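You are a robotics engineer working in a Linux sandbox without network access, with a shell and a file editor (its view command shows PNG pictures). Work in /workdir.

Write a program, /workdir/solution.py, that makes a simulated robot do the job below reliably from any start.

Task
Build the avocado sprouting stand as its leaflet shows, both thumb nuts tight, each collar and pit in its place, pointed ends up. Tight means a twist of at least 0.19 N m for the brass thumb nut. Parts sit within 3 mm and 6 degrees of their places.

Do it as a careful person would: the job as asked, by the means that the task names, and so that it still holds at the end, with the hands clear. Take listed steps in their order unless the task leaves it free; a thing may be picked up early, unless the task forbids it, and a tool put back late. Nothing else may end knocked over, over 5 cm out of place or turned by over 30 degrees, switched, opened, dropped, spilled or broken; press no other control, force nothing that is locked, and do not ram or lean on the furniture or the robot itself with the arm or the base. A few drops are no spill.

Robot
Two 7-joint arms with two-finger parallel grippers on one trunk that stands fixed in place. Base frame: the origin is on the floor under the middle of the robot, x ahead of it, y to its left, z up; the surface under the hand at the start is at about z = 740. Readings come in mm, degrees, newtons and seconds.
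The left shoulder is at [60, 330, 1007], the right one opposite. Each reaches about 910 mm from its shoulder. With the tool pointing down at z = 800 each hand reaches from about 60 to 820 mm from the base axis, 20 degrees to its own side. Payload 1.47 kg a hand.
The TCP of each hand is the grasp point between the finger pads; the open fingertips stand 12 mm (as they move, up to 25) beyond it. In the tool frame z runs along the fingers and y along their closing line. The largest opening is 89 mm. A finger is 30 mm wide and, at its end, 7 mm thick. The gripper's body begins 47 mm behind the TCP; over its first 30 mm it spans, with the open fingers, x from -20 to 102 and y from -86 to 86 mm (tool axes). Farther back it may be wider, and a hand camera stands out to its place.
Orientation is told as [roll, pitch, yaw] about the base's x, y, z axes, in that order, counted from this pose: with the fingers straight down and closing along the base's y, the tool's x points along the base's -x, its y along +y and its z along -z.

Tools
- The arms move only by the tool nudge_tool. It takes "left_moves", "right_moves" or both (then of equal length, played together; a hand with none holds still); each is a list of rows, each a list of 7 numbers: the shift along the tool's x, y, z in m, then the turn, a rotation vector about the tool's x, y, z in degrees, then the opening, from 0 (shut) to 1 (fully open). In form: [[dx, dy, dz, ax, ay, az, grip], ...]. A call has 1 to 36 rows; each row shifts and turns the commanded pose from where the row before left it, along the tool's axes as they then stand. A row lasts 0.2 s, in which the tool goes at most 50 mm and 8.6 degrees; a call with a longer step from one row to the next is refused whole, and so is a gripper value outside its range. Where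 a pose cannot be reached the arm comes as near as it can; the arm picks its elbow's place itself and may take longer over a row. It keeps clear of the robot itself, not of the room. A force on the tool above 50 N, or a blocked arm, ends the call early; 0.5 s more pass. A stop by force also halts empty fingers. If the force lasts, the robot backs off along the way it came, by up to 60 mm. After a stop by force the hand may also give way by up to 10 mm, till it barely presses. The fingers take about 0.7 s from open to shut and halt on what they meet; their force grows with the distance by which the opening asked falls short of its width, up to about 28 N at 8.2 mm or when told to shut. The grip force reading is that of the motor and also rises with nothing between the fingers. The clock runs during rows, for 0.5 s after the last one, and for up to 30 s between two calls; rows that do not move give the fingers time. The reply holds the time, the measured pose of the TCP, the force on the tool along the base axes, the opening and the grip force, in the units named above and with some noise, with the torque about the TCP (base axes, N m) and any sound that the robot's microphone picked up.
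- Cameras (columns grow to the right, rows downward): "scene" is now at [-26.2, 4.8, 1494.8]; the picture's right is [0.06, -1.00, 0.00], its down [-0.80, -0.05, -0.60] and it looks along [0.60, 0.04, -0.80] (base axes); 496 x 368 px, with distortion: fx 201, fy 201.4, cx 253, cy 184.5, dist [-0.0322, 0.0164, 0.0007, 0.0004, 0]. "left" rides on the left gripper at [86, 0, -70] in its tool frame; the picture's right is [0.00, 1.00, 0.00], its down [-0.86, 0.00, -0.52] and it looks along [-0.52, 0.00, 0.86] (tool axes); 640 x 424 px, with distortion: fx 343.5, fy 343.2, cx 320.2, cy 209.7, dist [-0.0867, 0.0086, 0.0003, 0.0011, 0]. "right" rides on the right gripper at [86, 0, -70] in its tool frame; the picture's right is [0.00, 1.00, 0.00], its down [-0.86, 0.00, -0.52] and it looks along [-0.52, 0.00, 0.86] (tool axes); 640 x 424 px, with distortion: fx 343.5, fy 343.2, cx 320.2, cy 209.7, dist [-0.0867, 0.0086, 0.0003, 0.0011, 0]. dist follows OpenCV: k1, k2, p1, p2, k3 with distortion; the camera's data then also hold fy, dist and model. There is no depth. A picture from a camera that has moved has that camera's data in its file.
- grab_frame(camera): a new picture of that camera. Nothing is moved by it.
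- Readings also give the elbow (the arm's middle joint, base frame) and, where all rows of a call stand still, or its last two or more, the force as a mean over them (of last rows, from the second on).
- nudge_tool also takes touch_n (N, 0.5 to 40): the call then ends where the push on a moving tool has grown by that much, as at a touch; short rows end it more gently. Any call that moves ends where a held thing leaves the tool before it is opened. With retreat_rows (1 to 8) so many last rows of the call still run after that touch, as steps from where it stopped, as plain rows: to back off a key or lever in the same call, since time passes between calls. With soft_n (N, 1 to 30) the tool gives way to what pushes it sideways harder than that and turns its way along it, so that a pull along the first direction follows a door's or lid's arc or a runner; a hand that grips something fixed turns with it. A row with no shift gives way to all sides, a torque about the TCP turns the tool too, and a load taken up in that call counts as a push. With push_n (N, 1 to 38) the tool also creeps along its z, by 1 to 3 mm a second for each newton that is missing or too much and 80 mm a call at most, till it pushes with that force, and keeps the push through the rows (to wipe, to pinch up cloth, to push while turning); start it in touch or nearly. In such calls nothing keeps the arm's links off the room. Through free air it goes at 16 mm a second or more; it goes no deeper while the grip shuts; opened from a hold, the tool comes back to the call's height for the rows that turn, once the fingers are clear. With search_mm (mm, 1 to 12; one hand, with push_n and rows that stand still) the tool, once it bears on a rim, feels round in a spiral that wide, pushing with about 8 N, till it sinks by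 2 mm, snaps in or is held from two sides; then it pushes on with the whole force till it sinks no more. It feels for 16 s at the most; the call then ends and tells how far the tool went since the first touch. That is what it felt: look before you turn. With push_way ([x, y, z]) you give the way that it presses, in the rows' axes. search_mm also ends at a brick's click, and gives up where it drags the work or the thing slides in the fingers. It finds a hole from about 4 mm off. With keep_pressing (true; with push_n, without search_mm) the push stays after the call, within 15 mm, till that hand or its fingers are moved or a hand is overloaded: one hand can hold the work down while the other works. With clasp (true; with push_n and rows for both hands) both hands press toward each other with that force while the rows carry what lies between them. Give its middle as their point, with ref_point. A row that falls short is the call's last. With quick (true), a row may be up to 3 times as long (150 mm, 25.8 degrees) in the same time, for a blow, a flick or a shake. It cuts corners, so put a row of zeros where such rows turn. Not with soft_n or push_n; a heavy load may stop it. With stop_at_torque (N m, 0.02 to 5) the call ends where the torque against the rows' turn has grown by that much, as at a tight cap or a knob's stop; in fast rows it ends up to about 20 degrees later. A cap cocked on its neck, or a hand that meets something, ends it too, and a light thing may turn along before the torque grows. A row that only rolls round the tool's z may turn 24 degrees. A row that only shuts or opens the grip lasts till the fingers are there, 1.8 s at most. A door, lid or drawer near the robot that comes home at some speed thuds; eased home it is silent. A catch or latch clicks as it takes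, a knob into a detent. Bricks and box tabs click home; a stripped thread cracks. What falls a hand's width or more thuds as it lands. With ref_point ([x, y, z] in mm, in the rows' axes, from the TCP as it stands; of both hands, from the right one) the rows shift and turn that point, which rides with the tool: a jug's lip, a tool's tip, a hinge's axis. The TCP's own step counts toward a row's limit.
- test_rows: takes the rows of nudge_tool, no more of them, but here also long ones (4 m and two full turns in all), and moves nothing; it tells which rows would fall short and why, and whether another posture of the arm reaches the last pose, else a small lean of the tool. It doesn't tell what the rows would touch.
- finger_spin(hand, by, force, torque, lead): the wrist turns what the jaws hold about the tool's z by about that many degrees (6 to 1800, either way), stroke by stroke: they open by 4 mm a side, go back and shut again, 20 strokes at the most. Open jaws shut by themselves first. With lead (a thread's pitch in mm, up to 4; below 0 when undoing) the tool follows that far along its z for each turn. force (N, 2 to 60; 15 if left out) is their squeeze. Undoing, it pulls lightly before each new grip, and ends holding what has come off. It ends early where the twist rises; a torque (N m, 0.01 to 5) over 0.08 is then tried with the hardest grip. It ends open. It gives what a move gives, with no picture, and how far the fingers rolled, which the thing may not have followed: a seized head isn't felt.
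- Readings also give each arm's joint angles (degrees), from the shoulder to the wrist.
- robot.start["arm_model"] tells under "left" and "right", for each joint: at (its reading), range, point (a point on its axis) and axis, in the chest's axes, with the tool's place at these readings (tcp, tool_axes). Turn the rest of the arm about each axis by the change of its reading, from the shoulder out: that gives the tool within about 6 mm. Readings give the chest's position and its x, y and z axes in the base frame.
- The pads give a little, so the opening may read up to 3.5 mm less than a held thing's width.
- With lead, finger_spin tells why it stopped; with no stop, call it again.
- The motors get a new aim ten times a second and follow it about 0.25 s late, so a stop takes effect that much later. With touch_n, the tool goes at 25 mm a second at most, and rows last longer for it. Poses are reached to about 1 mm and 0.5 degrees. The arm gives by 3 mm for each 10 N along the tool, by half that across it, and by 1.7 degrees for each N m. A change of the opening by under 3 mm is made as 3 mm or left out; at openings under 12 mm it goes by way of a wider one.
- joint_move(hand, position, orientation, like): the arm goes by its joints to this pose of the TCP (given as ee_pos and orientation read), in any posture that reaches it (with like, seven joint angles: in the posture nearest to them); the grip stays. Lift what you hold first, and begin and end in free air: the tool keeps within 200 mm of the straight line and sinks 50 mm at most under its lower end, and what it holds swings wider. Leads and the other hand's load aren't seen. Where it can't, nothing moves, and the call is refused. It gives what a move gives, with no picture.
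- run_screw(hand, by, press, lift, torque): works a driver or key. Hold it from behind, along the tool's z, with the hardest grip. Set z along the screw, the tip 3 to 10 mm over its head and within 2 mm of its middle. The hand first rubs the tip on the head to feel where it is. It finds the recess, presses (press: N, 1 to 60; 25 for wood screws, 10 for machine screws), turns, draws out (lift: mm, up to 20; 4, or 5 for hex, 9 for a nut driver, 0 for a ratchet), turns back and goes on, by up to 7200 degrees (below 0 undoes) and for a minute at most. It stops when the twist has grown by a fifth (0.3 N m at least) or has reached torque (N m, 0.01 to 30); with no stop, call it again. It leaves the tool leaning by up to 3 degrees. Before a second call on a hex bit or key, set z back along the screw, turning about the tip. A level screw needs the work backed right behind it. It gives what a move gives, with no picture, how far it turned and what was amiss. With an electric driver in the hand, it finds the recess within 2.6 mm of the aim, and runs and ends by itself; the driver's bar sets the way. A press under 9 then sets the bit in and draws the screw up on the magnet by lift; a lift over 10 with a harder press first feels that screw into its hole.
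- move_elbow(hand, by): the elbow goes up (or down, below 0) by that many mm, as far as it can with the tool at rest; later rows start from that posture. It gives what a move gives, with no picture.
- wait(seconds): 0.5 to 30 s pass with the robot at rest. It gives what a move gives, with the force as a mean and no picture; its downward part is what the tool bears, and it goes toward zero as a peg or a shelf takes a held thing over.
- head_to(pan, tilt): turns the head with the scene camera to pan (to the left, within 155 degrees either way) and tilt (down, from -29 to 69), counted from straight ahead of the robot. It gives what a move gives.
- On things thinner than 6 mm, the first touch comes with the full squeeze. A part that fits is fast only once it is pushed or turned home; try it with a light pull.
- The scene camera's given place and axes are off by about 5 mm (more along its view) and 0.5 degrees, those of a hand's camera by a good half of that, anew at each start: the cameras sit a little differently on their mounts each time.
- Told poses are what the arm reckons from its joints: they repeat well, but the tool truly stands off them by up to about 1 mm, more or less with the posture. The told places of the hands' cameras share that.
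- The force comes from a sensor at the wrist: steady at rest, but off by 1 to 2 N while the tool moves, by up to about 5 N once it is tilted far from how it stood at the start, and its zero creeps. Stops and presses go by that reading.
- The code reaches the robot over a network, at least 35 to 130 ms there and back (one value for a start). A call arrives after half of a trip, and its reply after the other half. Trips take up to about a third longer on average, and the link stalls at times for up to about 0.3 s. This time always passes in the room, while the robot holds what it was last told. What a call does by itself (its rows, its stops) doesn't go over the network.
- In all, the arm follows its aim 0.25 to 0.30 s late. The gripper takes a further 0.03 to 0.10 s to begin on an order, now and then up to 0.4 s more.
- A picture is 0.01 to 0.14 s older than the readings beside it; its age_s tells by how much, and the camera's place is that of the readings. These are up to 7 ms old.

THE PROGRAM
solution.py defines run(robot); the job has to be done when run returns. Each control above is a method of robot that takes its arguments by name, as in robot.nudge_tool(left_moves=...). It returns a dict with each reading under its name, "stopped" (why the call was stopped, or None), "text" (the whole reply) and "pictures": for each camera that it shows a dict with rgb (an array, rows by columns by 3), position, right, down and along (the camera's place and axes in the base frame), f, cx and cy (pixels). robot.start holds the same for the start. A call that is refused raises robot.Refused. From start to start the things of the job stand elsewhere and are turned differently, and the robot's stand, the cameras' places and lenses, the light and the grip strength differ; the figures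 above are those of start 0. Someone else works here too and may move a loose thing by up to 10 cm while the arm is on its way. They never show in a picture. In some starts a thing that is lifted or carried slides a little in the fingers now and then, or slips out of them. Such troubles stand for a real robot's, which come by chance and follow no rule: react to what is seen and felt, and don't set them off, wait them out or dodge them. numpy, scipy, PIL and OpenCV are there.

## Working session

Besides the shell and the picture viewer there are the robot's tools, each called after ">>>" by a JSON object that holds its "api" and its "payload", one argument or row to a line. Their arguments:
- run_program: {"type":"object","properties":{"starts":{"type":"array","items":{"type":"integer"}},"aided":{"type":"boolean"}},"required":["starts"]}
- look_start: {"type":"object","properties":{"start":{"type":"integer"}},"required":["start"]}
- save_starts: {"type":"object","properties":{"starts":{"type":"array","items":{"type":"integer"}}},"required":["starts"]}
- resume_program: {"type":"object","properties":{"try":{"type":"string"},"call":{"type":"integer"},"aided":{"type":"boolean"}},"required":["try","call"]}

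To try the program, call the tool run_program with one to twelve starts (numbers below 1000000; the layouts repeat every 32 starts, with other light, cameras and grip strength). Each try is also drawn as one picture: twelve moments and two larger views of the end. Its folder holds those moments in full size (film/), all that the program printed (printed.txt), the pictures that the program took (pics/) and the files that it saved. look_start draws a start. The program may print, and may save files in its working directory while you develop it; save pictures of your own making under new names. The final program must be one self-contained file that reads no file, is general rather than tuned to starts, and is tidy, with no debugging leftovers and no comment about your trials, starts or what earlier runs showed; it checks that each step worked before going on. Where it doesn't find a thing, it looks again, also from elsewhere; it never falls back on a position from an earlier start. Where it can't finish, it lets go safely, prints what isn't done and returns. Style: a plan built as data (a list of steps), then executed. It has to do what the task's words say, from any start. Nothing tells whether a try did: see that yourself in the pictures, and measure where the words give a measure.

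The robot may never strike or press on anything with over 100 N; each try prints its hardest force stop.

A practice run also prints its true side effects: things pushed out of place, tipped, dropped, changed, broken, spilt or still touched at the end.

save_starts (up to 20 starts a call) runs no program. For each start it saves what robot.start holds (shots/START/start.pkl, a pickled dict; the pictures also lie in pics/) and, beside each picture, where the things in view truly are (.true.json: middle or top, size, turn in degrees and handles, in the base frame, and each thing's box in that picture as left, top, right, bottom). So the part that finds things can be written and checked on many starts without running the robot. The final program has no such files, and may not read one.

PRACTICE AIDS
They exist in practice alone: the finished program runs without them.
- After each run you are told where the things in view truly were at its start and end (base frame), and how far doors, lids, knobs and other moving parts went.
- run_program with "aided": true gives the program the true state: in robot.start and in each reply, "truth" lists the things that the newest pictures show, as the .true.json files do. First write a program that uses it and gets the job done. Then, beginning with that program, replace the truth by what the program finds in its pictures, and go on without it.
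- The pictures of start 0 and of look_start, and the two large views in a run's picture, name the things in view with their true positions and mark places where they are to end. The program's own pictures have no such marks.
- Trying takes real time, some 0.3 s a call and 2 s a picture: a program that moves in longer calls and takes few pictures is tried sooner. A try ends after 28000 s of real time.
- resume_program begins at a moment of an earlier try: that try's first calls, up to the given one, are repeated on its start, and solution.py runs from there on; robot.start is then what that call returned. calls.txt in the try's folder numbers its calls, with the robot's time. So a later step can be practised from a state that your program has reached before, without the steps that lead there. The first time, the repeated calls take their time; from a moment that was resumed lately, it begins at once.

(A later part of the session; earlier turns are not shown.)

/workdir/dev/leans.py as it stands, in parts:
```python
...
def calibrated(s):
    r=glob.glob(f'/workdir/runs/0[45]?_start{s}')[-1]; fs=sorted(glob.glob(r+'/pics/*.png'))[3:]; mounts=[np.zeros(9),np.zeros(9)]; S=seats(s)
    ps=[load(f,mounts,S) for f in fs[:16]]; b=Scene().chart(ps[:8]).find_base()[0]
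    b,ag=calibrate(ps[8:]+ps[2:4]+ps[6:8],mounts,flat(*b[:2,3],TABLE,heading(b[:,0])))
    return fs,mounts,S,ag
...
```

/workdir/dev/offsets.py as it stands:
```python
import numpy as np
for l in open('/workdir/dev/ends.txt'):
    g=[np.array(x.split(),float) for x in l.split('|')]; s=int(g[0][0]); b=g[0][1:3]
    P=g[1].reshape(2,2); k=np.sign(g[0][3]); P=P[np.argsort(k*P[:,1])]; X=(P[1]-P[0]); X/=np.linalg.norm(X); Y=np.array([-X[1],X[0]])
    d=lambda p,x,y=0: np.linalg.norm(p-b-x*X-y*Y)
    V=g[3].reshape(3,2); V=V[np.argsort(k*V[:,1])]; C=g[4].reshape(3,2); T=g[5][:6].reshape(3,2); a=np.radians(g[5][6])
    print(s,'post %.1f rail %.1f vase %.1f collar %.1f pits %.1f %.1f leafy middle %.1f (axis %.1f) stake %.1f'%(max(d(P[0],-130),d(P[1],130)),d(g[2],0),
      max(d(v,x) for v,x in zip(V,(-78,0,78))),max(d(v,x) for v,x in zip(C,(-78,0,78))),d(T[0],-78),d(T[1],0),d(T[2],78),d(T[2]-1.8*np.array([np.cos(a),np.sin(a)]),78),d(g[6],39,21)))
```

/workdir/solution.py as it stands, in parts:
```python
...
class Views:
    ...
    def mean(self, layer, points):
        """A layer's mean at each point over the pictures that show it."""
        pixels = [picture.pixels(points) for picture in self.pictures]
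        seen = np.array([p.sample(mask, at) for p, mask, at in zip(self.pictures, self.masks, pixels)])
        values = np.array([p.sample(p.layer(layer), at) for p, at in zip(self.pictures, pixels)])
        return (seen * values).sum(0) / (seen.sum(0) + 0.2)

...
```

View /workdir/pics/m.png

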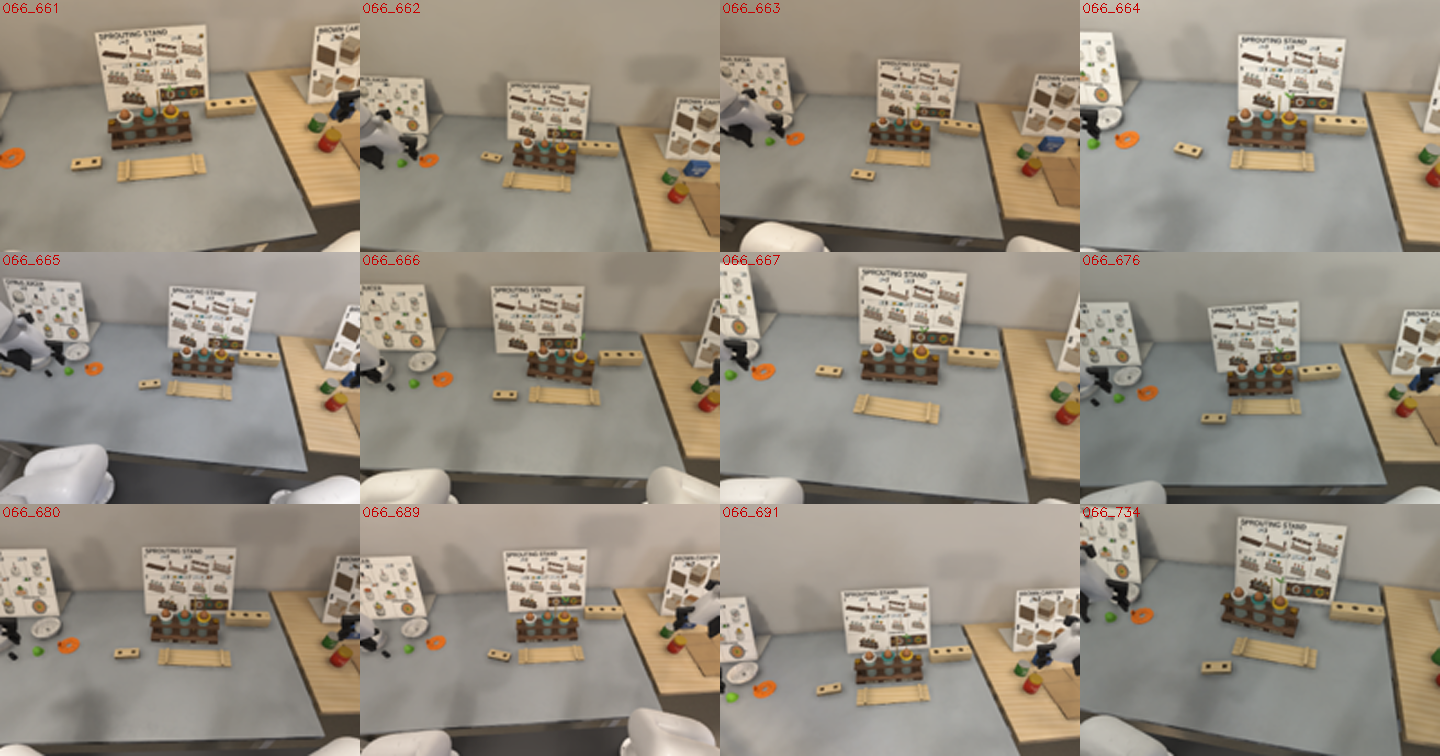

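View /workdir/pics/m2.png

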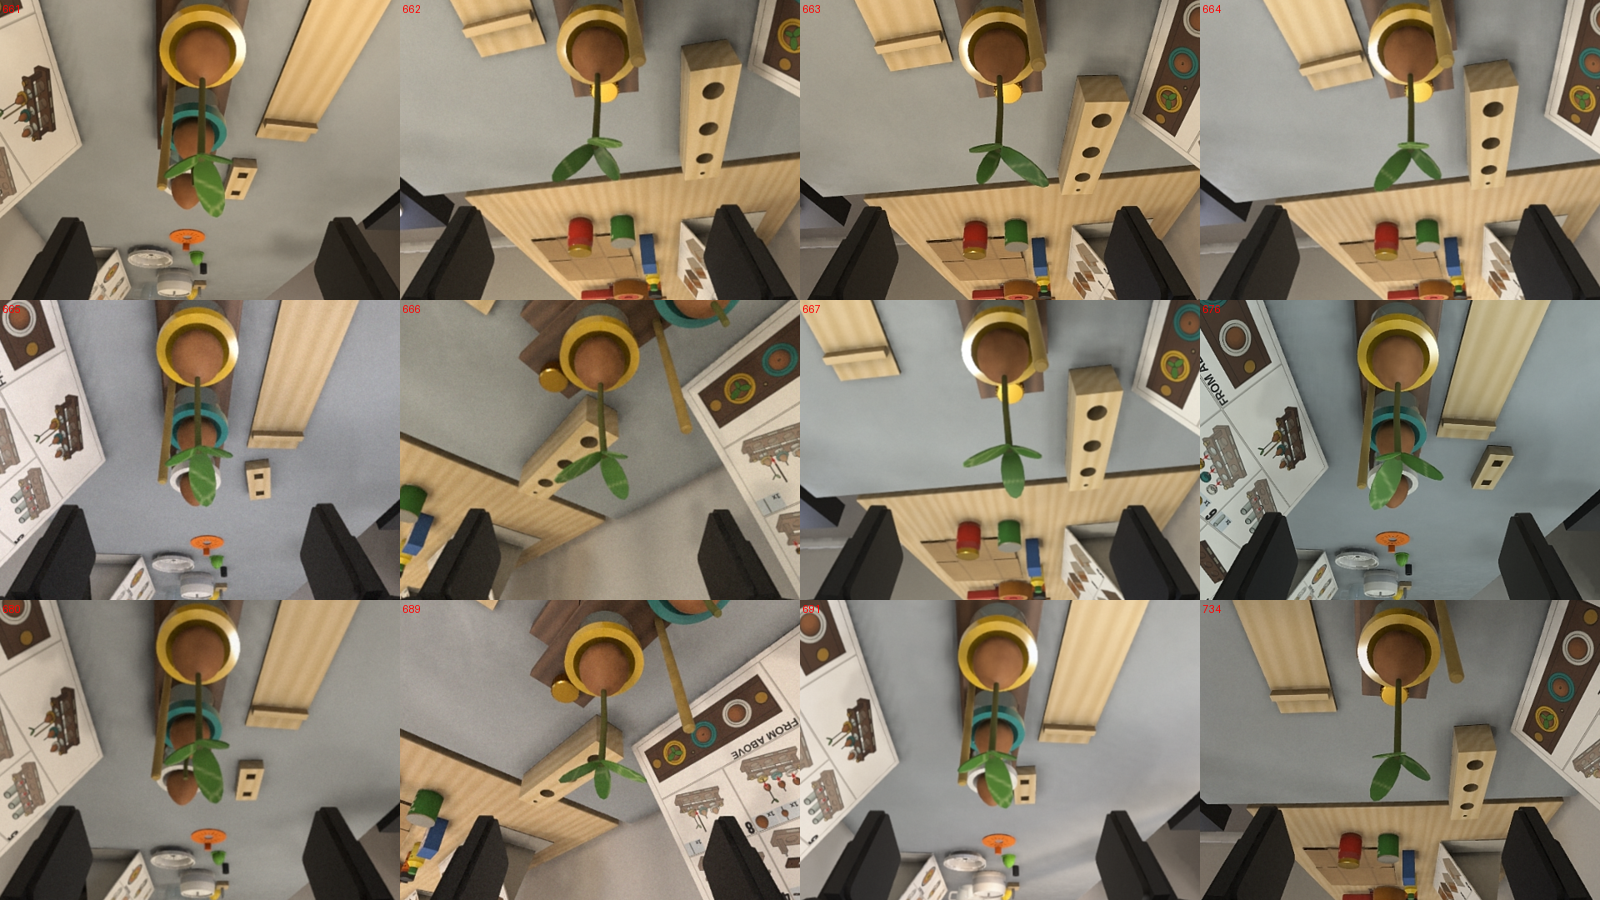

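View /workdir/runs/066_start734/film.png

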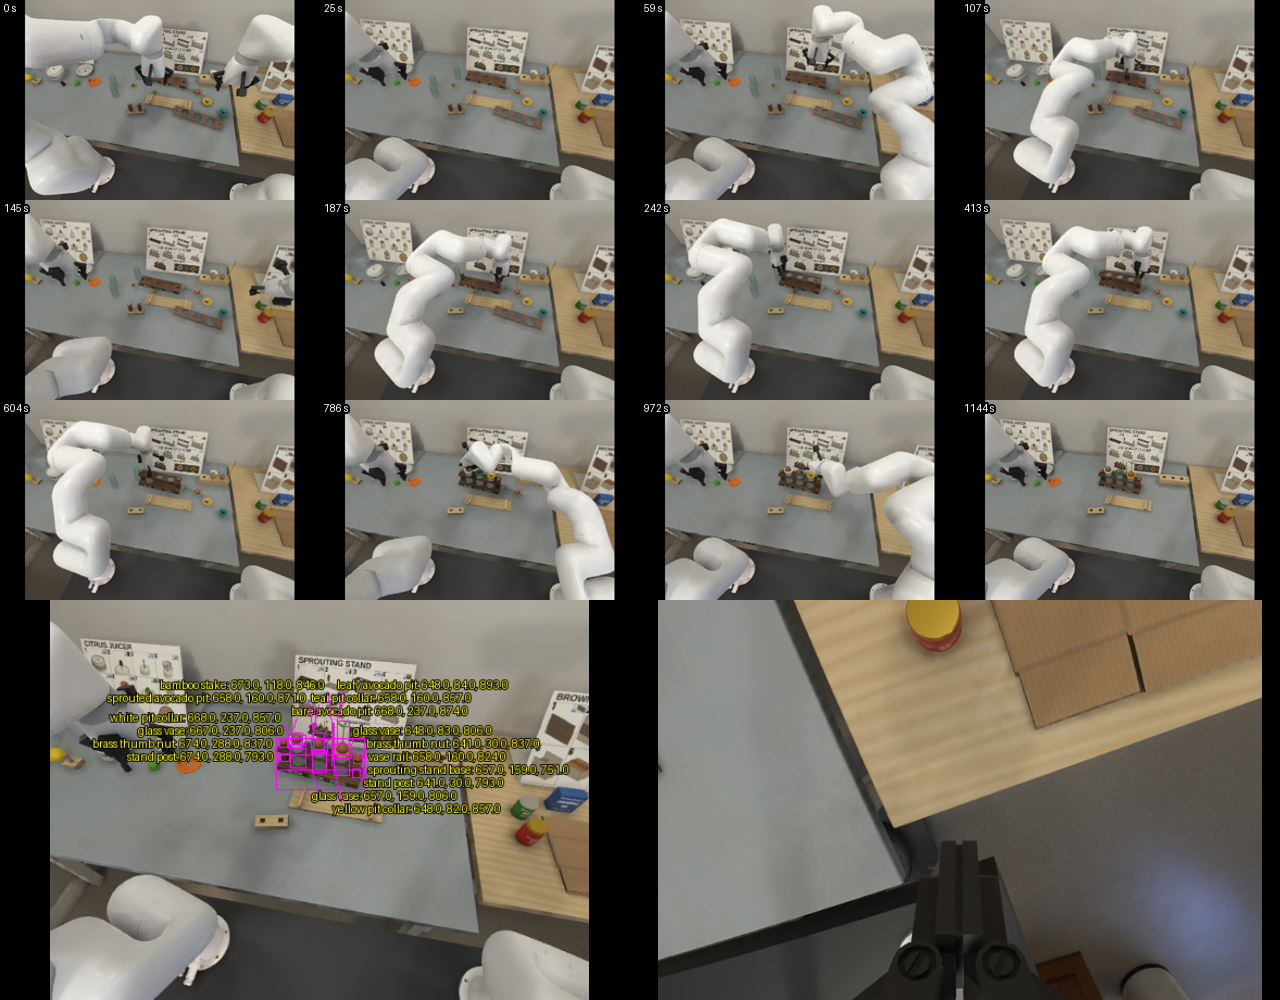

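>>> {"api": "save_starts", "payload": {
  "starts": [659,661,662,663,664,665,666,667,734,689,676,680,691]
}}

```text
shots/659: start.pkl, pics/000_scene.true.json, pics/000_right.true.json, pics/000_left.true.json
shots/661: start.pkl, pics/000_scene.true.json, pics/000_right.true.json, pics/000_left.true.json
shots/662: start.pkl, pics/000_scene.true.json, pics/000_right.true.json, pics/000_left.true.json
shots/663: start.pkl, pics/000_scene.true.json, pics/000_right.true.json, pics/000_left.true.json
shots/664: start.pkl, pics/000_scene.true.json, pics/000_right.true.json, pics/000_left.true.json
shots/665: start.pkl, pics/000_scene.true.json, pics/000_right.true.json, pics/000_left.true.json
shots/666: start.pkl, pics/000_scene.true.json, pics/000_right.true.json, pics/000_left.true.json
shots/667: start.pkl, pics/000_scene.true.json, pics/000_right.true.json, pics/000_left.true.json
shots/734: start.pkl, pics/000_scene.true.json, pics/000_right.true.json, pics/000_left.true.json
shots/689: start.pkl, pics/000_scene.true.json, pics/000_right.true.json, pics/000_left.true.json
shots/676: start.pkl, pics/000_scene.true.json, pics/000_right.true.json, pics/000_left.true.json
shots/680: start.pkl, pics/000_scene.true.json, pics/000_right.true.json, pics/000_left.true.json
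shots/691: start.pkl, pics/000_scene.true.json, pics/000_right.true.json, pics/000_left.true.json
```

```bash
cd /workdir && python - <<'P'
import numpy as np
R=[]
for l in open('dev/ends.txt'):
    g=[np.array(x.split(),float) for x in l.split('|')]; d=g[5][4:6]-g[4][4:6]; a=np.radians(g[5][6])
    R.append((g[5][6],d@[np.cos(a),np.sin(a)],d@[-np.sin(a),np.cos(a)]))
R=np.array(R); print('n',len(R),'leafy middle minus its collar, own axes: mean',R[:,1:].mean(0).round(2),'sd',R[:,1:].std(0).round(2))
for lo in (-180,-90,0,90):
    m=(R[:,0]>=lo)&(R[:,0]<lo+90); print(lo,m.sum(),R[m,1:].mean(0).round(2))
P
python dev/offsets.py | awk '{for(i=3;i<=12;i++) if($i+0>m) m=$i+0; if($19>m) m=$19; if($15>3.0){n++; s=s" "$1":"$15}; a=$17+0; if(a>ax) ax=a} END{print "others max",m,"| leafy middle >3:",n,s,"| axis max",ax}'; grep -n "NUT_SPINS =" solution.py; grep -n "lean" src/90_plan.py; grep -c "does not sit right" runs/06[456]_start*/printed.txt | grep -vc ':0'; grep -l "The stand is built" runs/06[456]_start*/printed.txt | wc -l; grep -l "get tight" runs/06[456]_start*/printed.txt | wc -l
```

```text
n 36 leafy middle minus its collar, own axes: mean [1.63 0.09] sd [0.61 0.65]
-180 4 [1.5  0.44]
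-90 2 [1.79 0.27]
0 18 [1.81 0.09]
90 12 [ 1.39 -0.04]
others max 2.2 | leafy middle >3: 5  659:4.1 661:3.2 664:3.4 667:3.1 691:3.4 | axis max 2.7
2213:NUT_SPINS = ((25, 0.24), (25, 0.24), (15, 0.24), (15, 0.22), (15, 0.21), (15, 0.205))
8:    slack: how near to its seat it has to get. thread: how much further it is screwed. lean: how aslant it may look there.
11:    def __init__(self, kind, spot, depth=0.0, push=0.0, slack=2.5, thread=0.0, lean=5.5):
13:        self.slack, self.thread, self.lean = slack, thread, lean
18:PIT_PLACES = {f"the {name} pit": Place(kind, (x, 0, PIT_Z), lean=4.3) for (name, kind), x in zip(PITS.items(), LABELS.values())}
22:    **{f"the thumb nut at the {end} end": Place(NUT, (x, 0, RAIL_TOP), 5, 4, thread=THREAD, lean=12) for end, x in ENDS.items()},
21
36
0
```

```bash
cd /workdir && sed -e "s#0\[45\]?_start#06[456]_start#" -e "s#dev/ends.txt#dev/ends_last.txt#" dev/leans.py > dev/leans_last.py && (grep '^659 ' dev/ends.txt; tail -12 dev/ends.txt) > dev/ends_last.txt && timeout 420 python dev/leans_last.py; cmp solution.py runs/066_start691/solution.py && echo "solution.py is the version last run"
```

```text
659 cal 0.93 | lean  3.8 fit 2.0  | lean  1.2 fit 1.9  | lean  2.0 fit 1.7 
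661 cal 0.92 | lean  2.0 fit 2.0  | lean  1.1 fit 1.7  | lean  1.2 fit 1.8 
662 cal 0.94 | lean  3.0 fit 1.9  | lean  1.3 fit 1.9  | lean  0.9 fit 1.8 
663 cal 0.95 | lean  4.3 fit 2.0  | lean  1.4 fit 1.9  | lean  0.2 fit 1.7 
664 cal 0.92 | lean  0.8 fit 2.0  | lean  0.3 fit 1.9  | lean  1.2 fit 1.8 
665 cal 0.91 | lean  1.1 fit 1.9  | lean  4.0 fit 1.8  | lean  0.4 fit 1.9 
666 cal 0.93 | lean  1.1 fit 1.9  | lean  1.7 fit 2.0  | lean  1.3 fit 1.4 
667 cal 0.93 | lean  3.7 fit 1.9  | lean  1.3 fit 1.9  | lean  0.9 fit 1.6 
734 cal 0.89 | lean  0.4 fit 2.0  | lean  4.1 fit 1.9  | lean  0.3 fit 1.9 
689 cal 0.91 | lean  4.8 fit 1.7  | lean  2.4 fit 2.0  | lean  0.5 fit 1.9 
676 cal 0.91 | lean  0.7 fit 1.9  | lean  0.1 fit 0.0  | lean  0.4 fit 1.9 
680 cal 0.93 | lean  2.2 fit 1.8  | lean  4.1 fit 1.9  | lean  1.4 fit 1.9 
691 cal 0.91 | lean  1.4 fit 2.0  | lean  1.6 fit 1.8  | lean  1.9 fit 1.9 
solution.py is the version last run
```

```bash
cd /workdir && python - <<'P'
import glob
from PIL import Image, ImageDraw
fs=sorted(glob.glob('runs/066_start676/pics/*.png'))[-8:]
M=Image.new('RGB',(1600,530))
for i,f in enumerate(fs):
    im=Image.open(f).convert('RGB').resize((400,265)); ImageDraw.Draw(im).text((3,3),f.split('/')[-1],fill='red'); M.paste(im,(400*(i%4),265*(i//4)))
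M.save('pics/m3.png')
P
```

```text
(no output)
```

View /workdir/pics/m3.png

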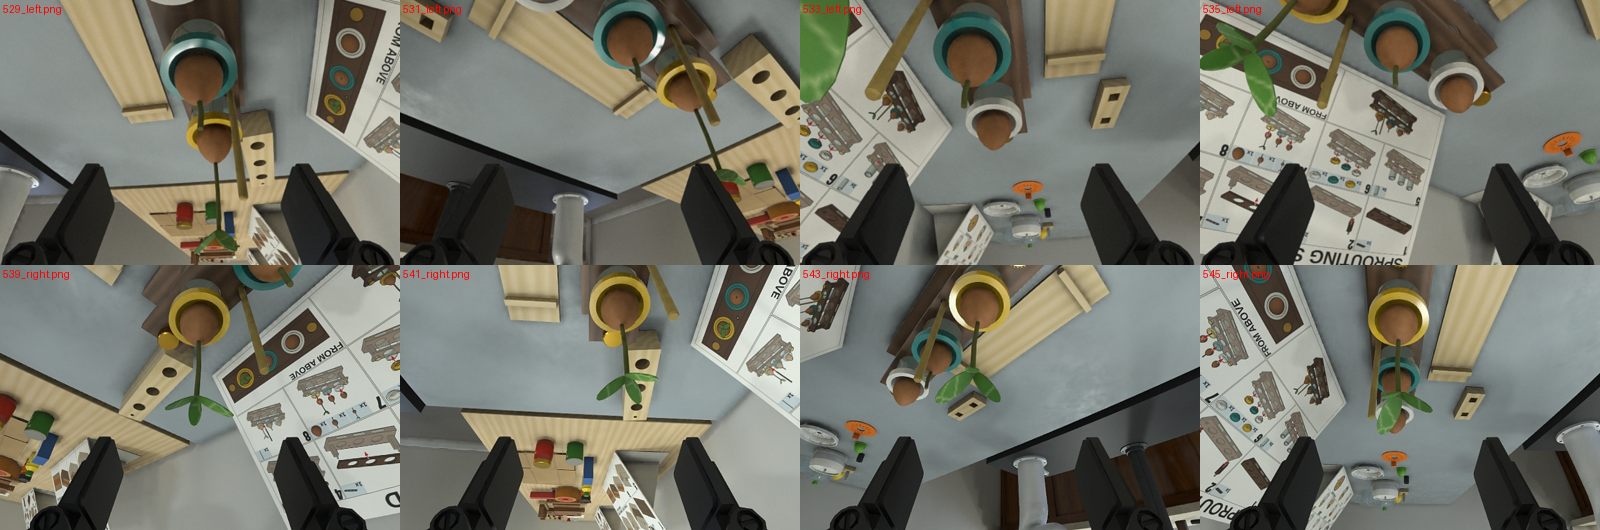

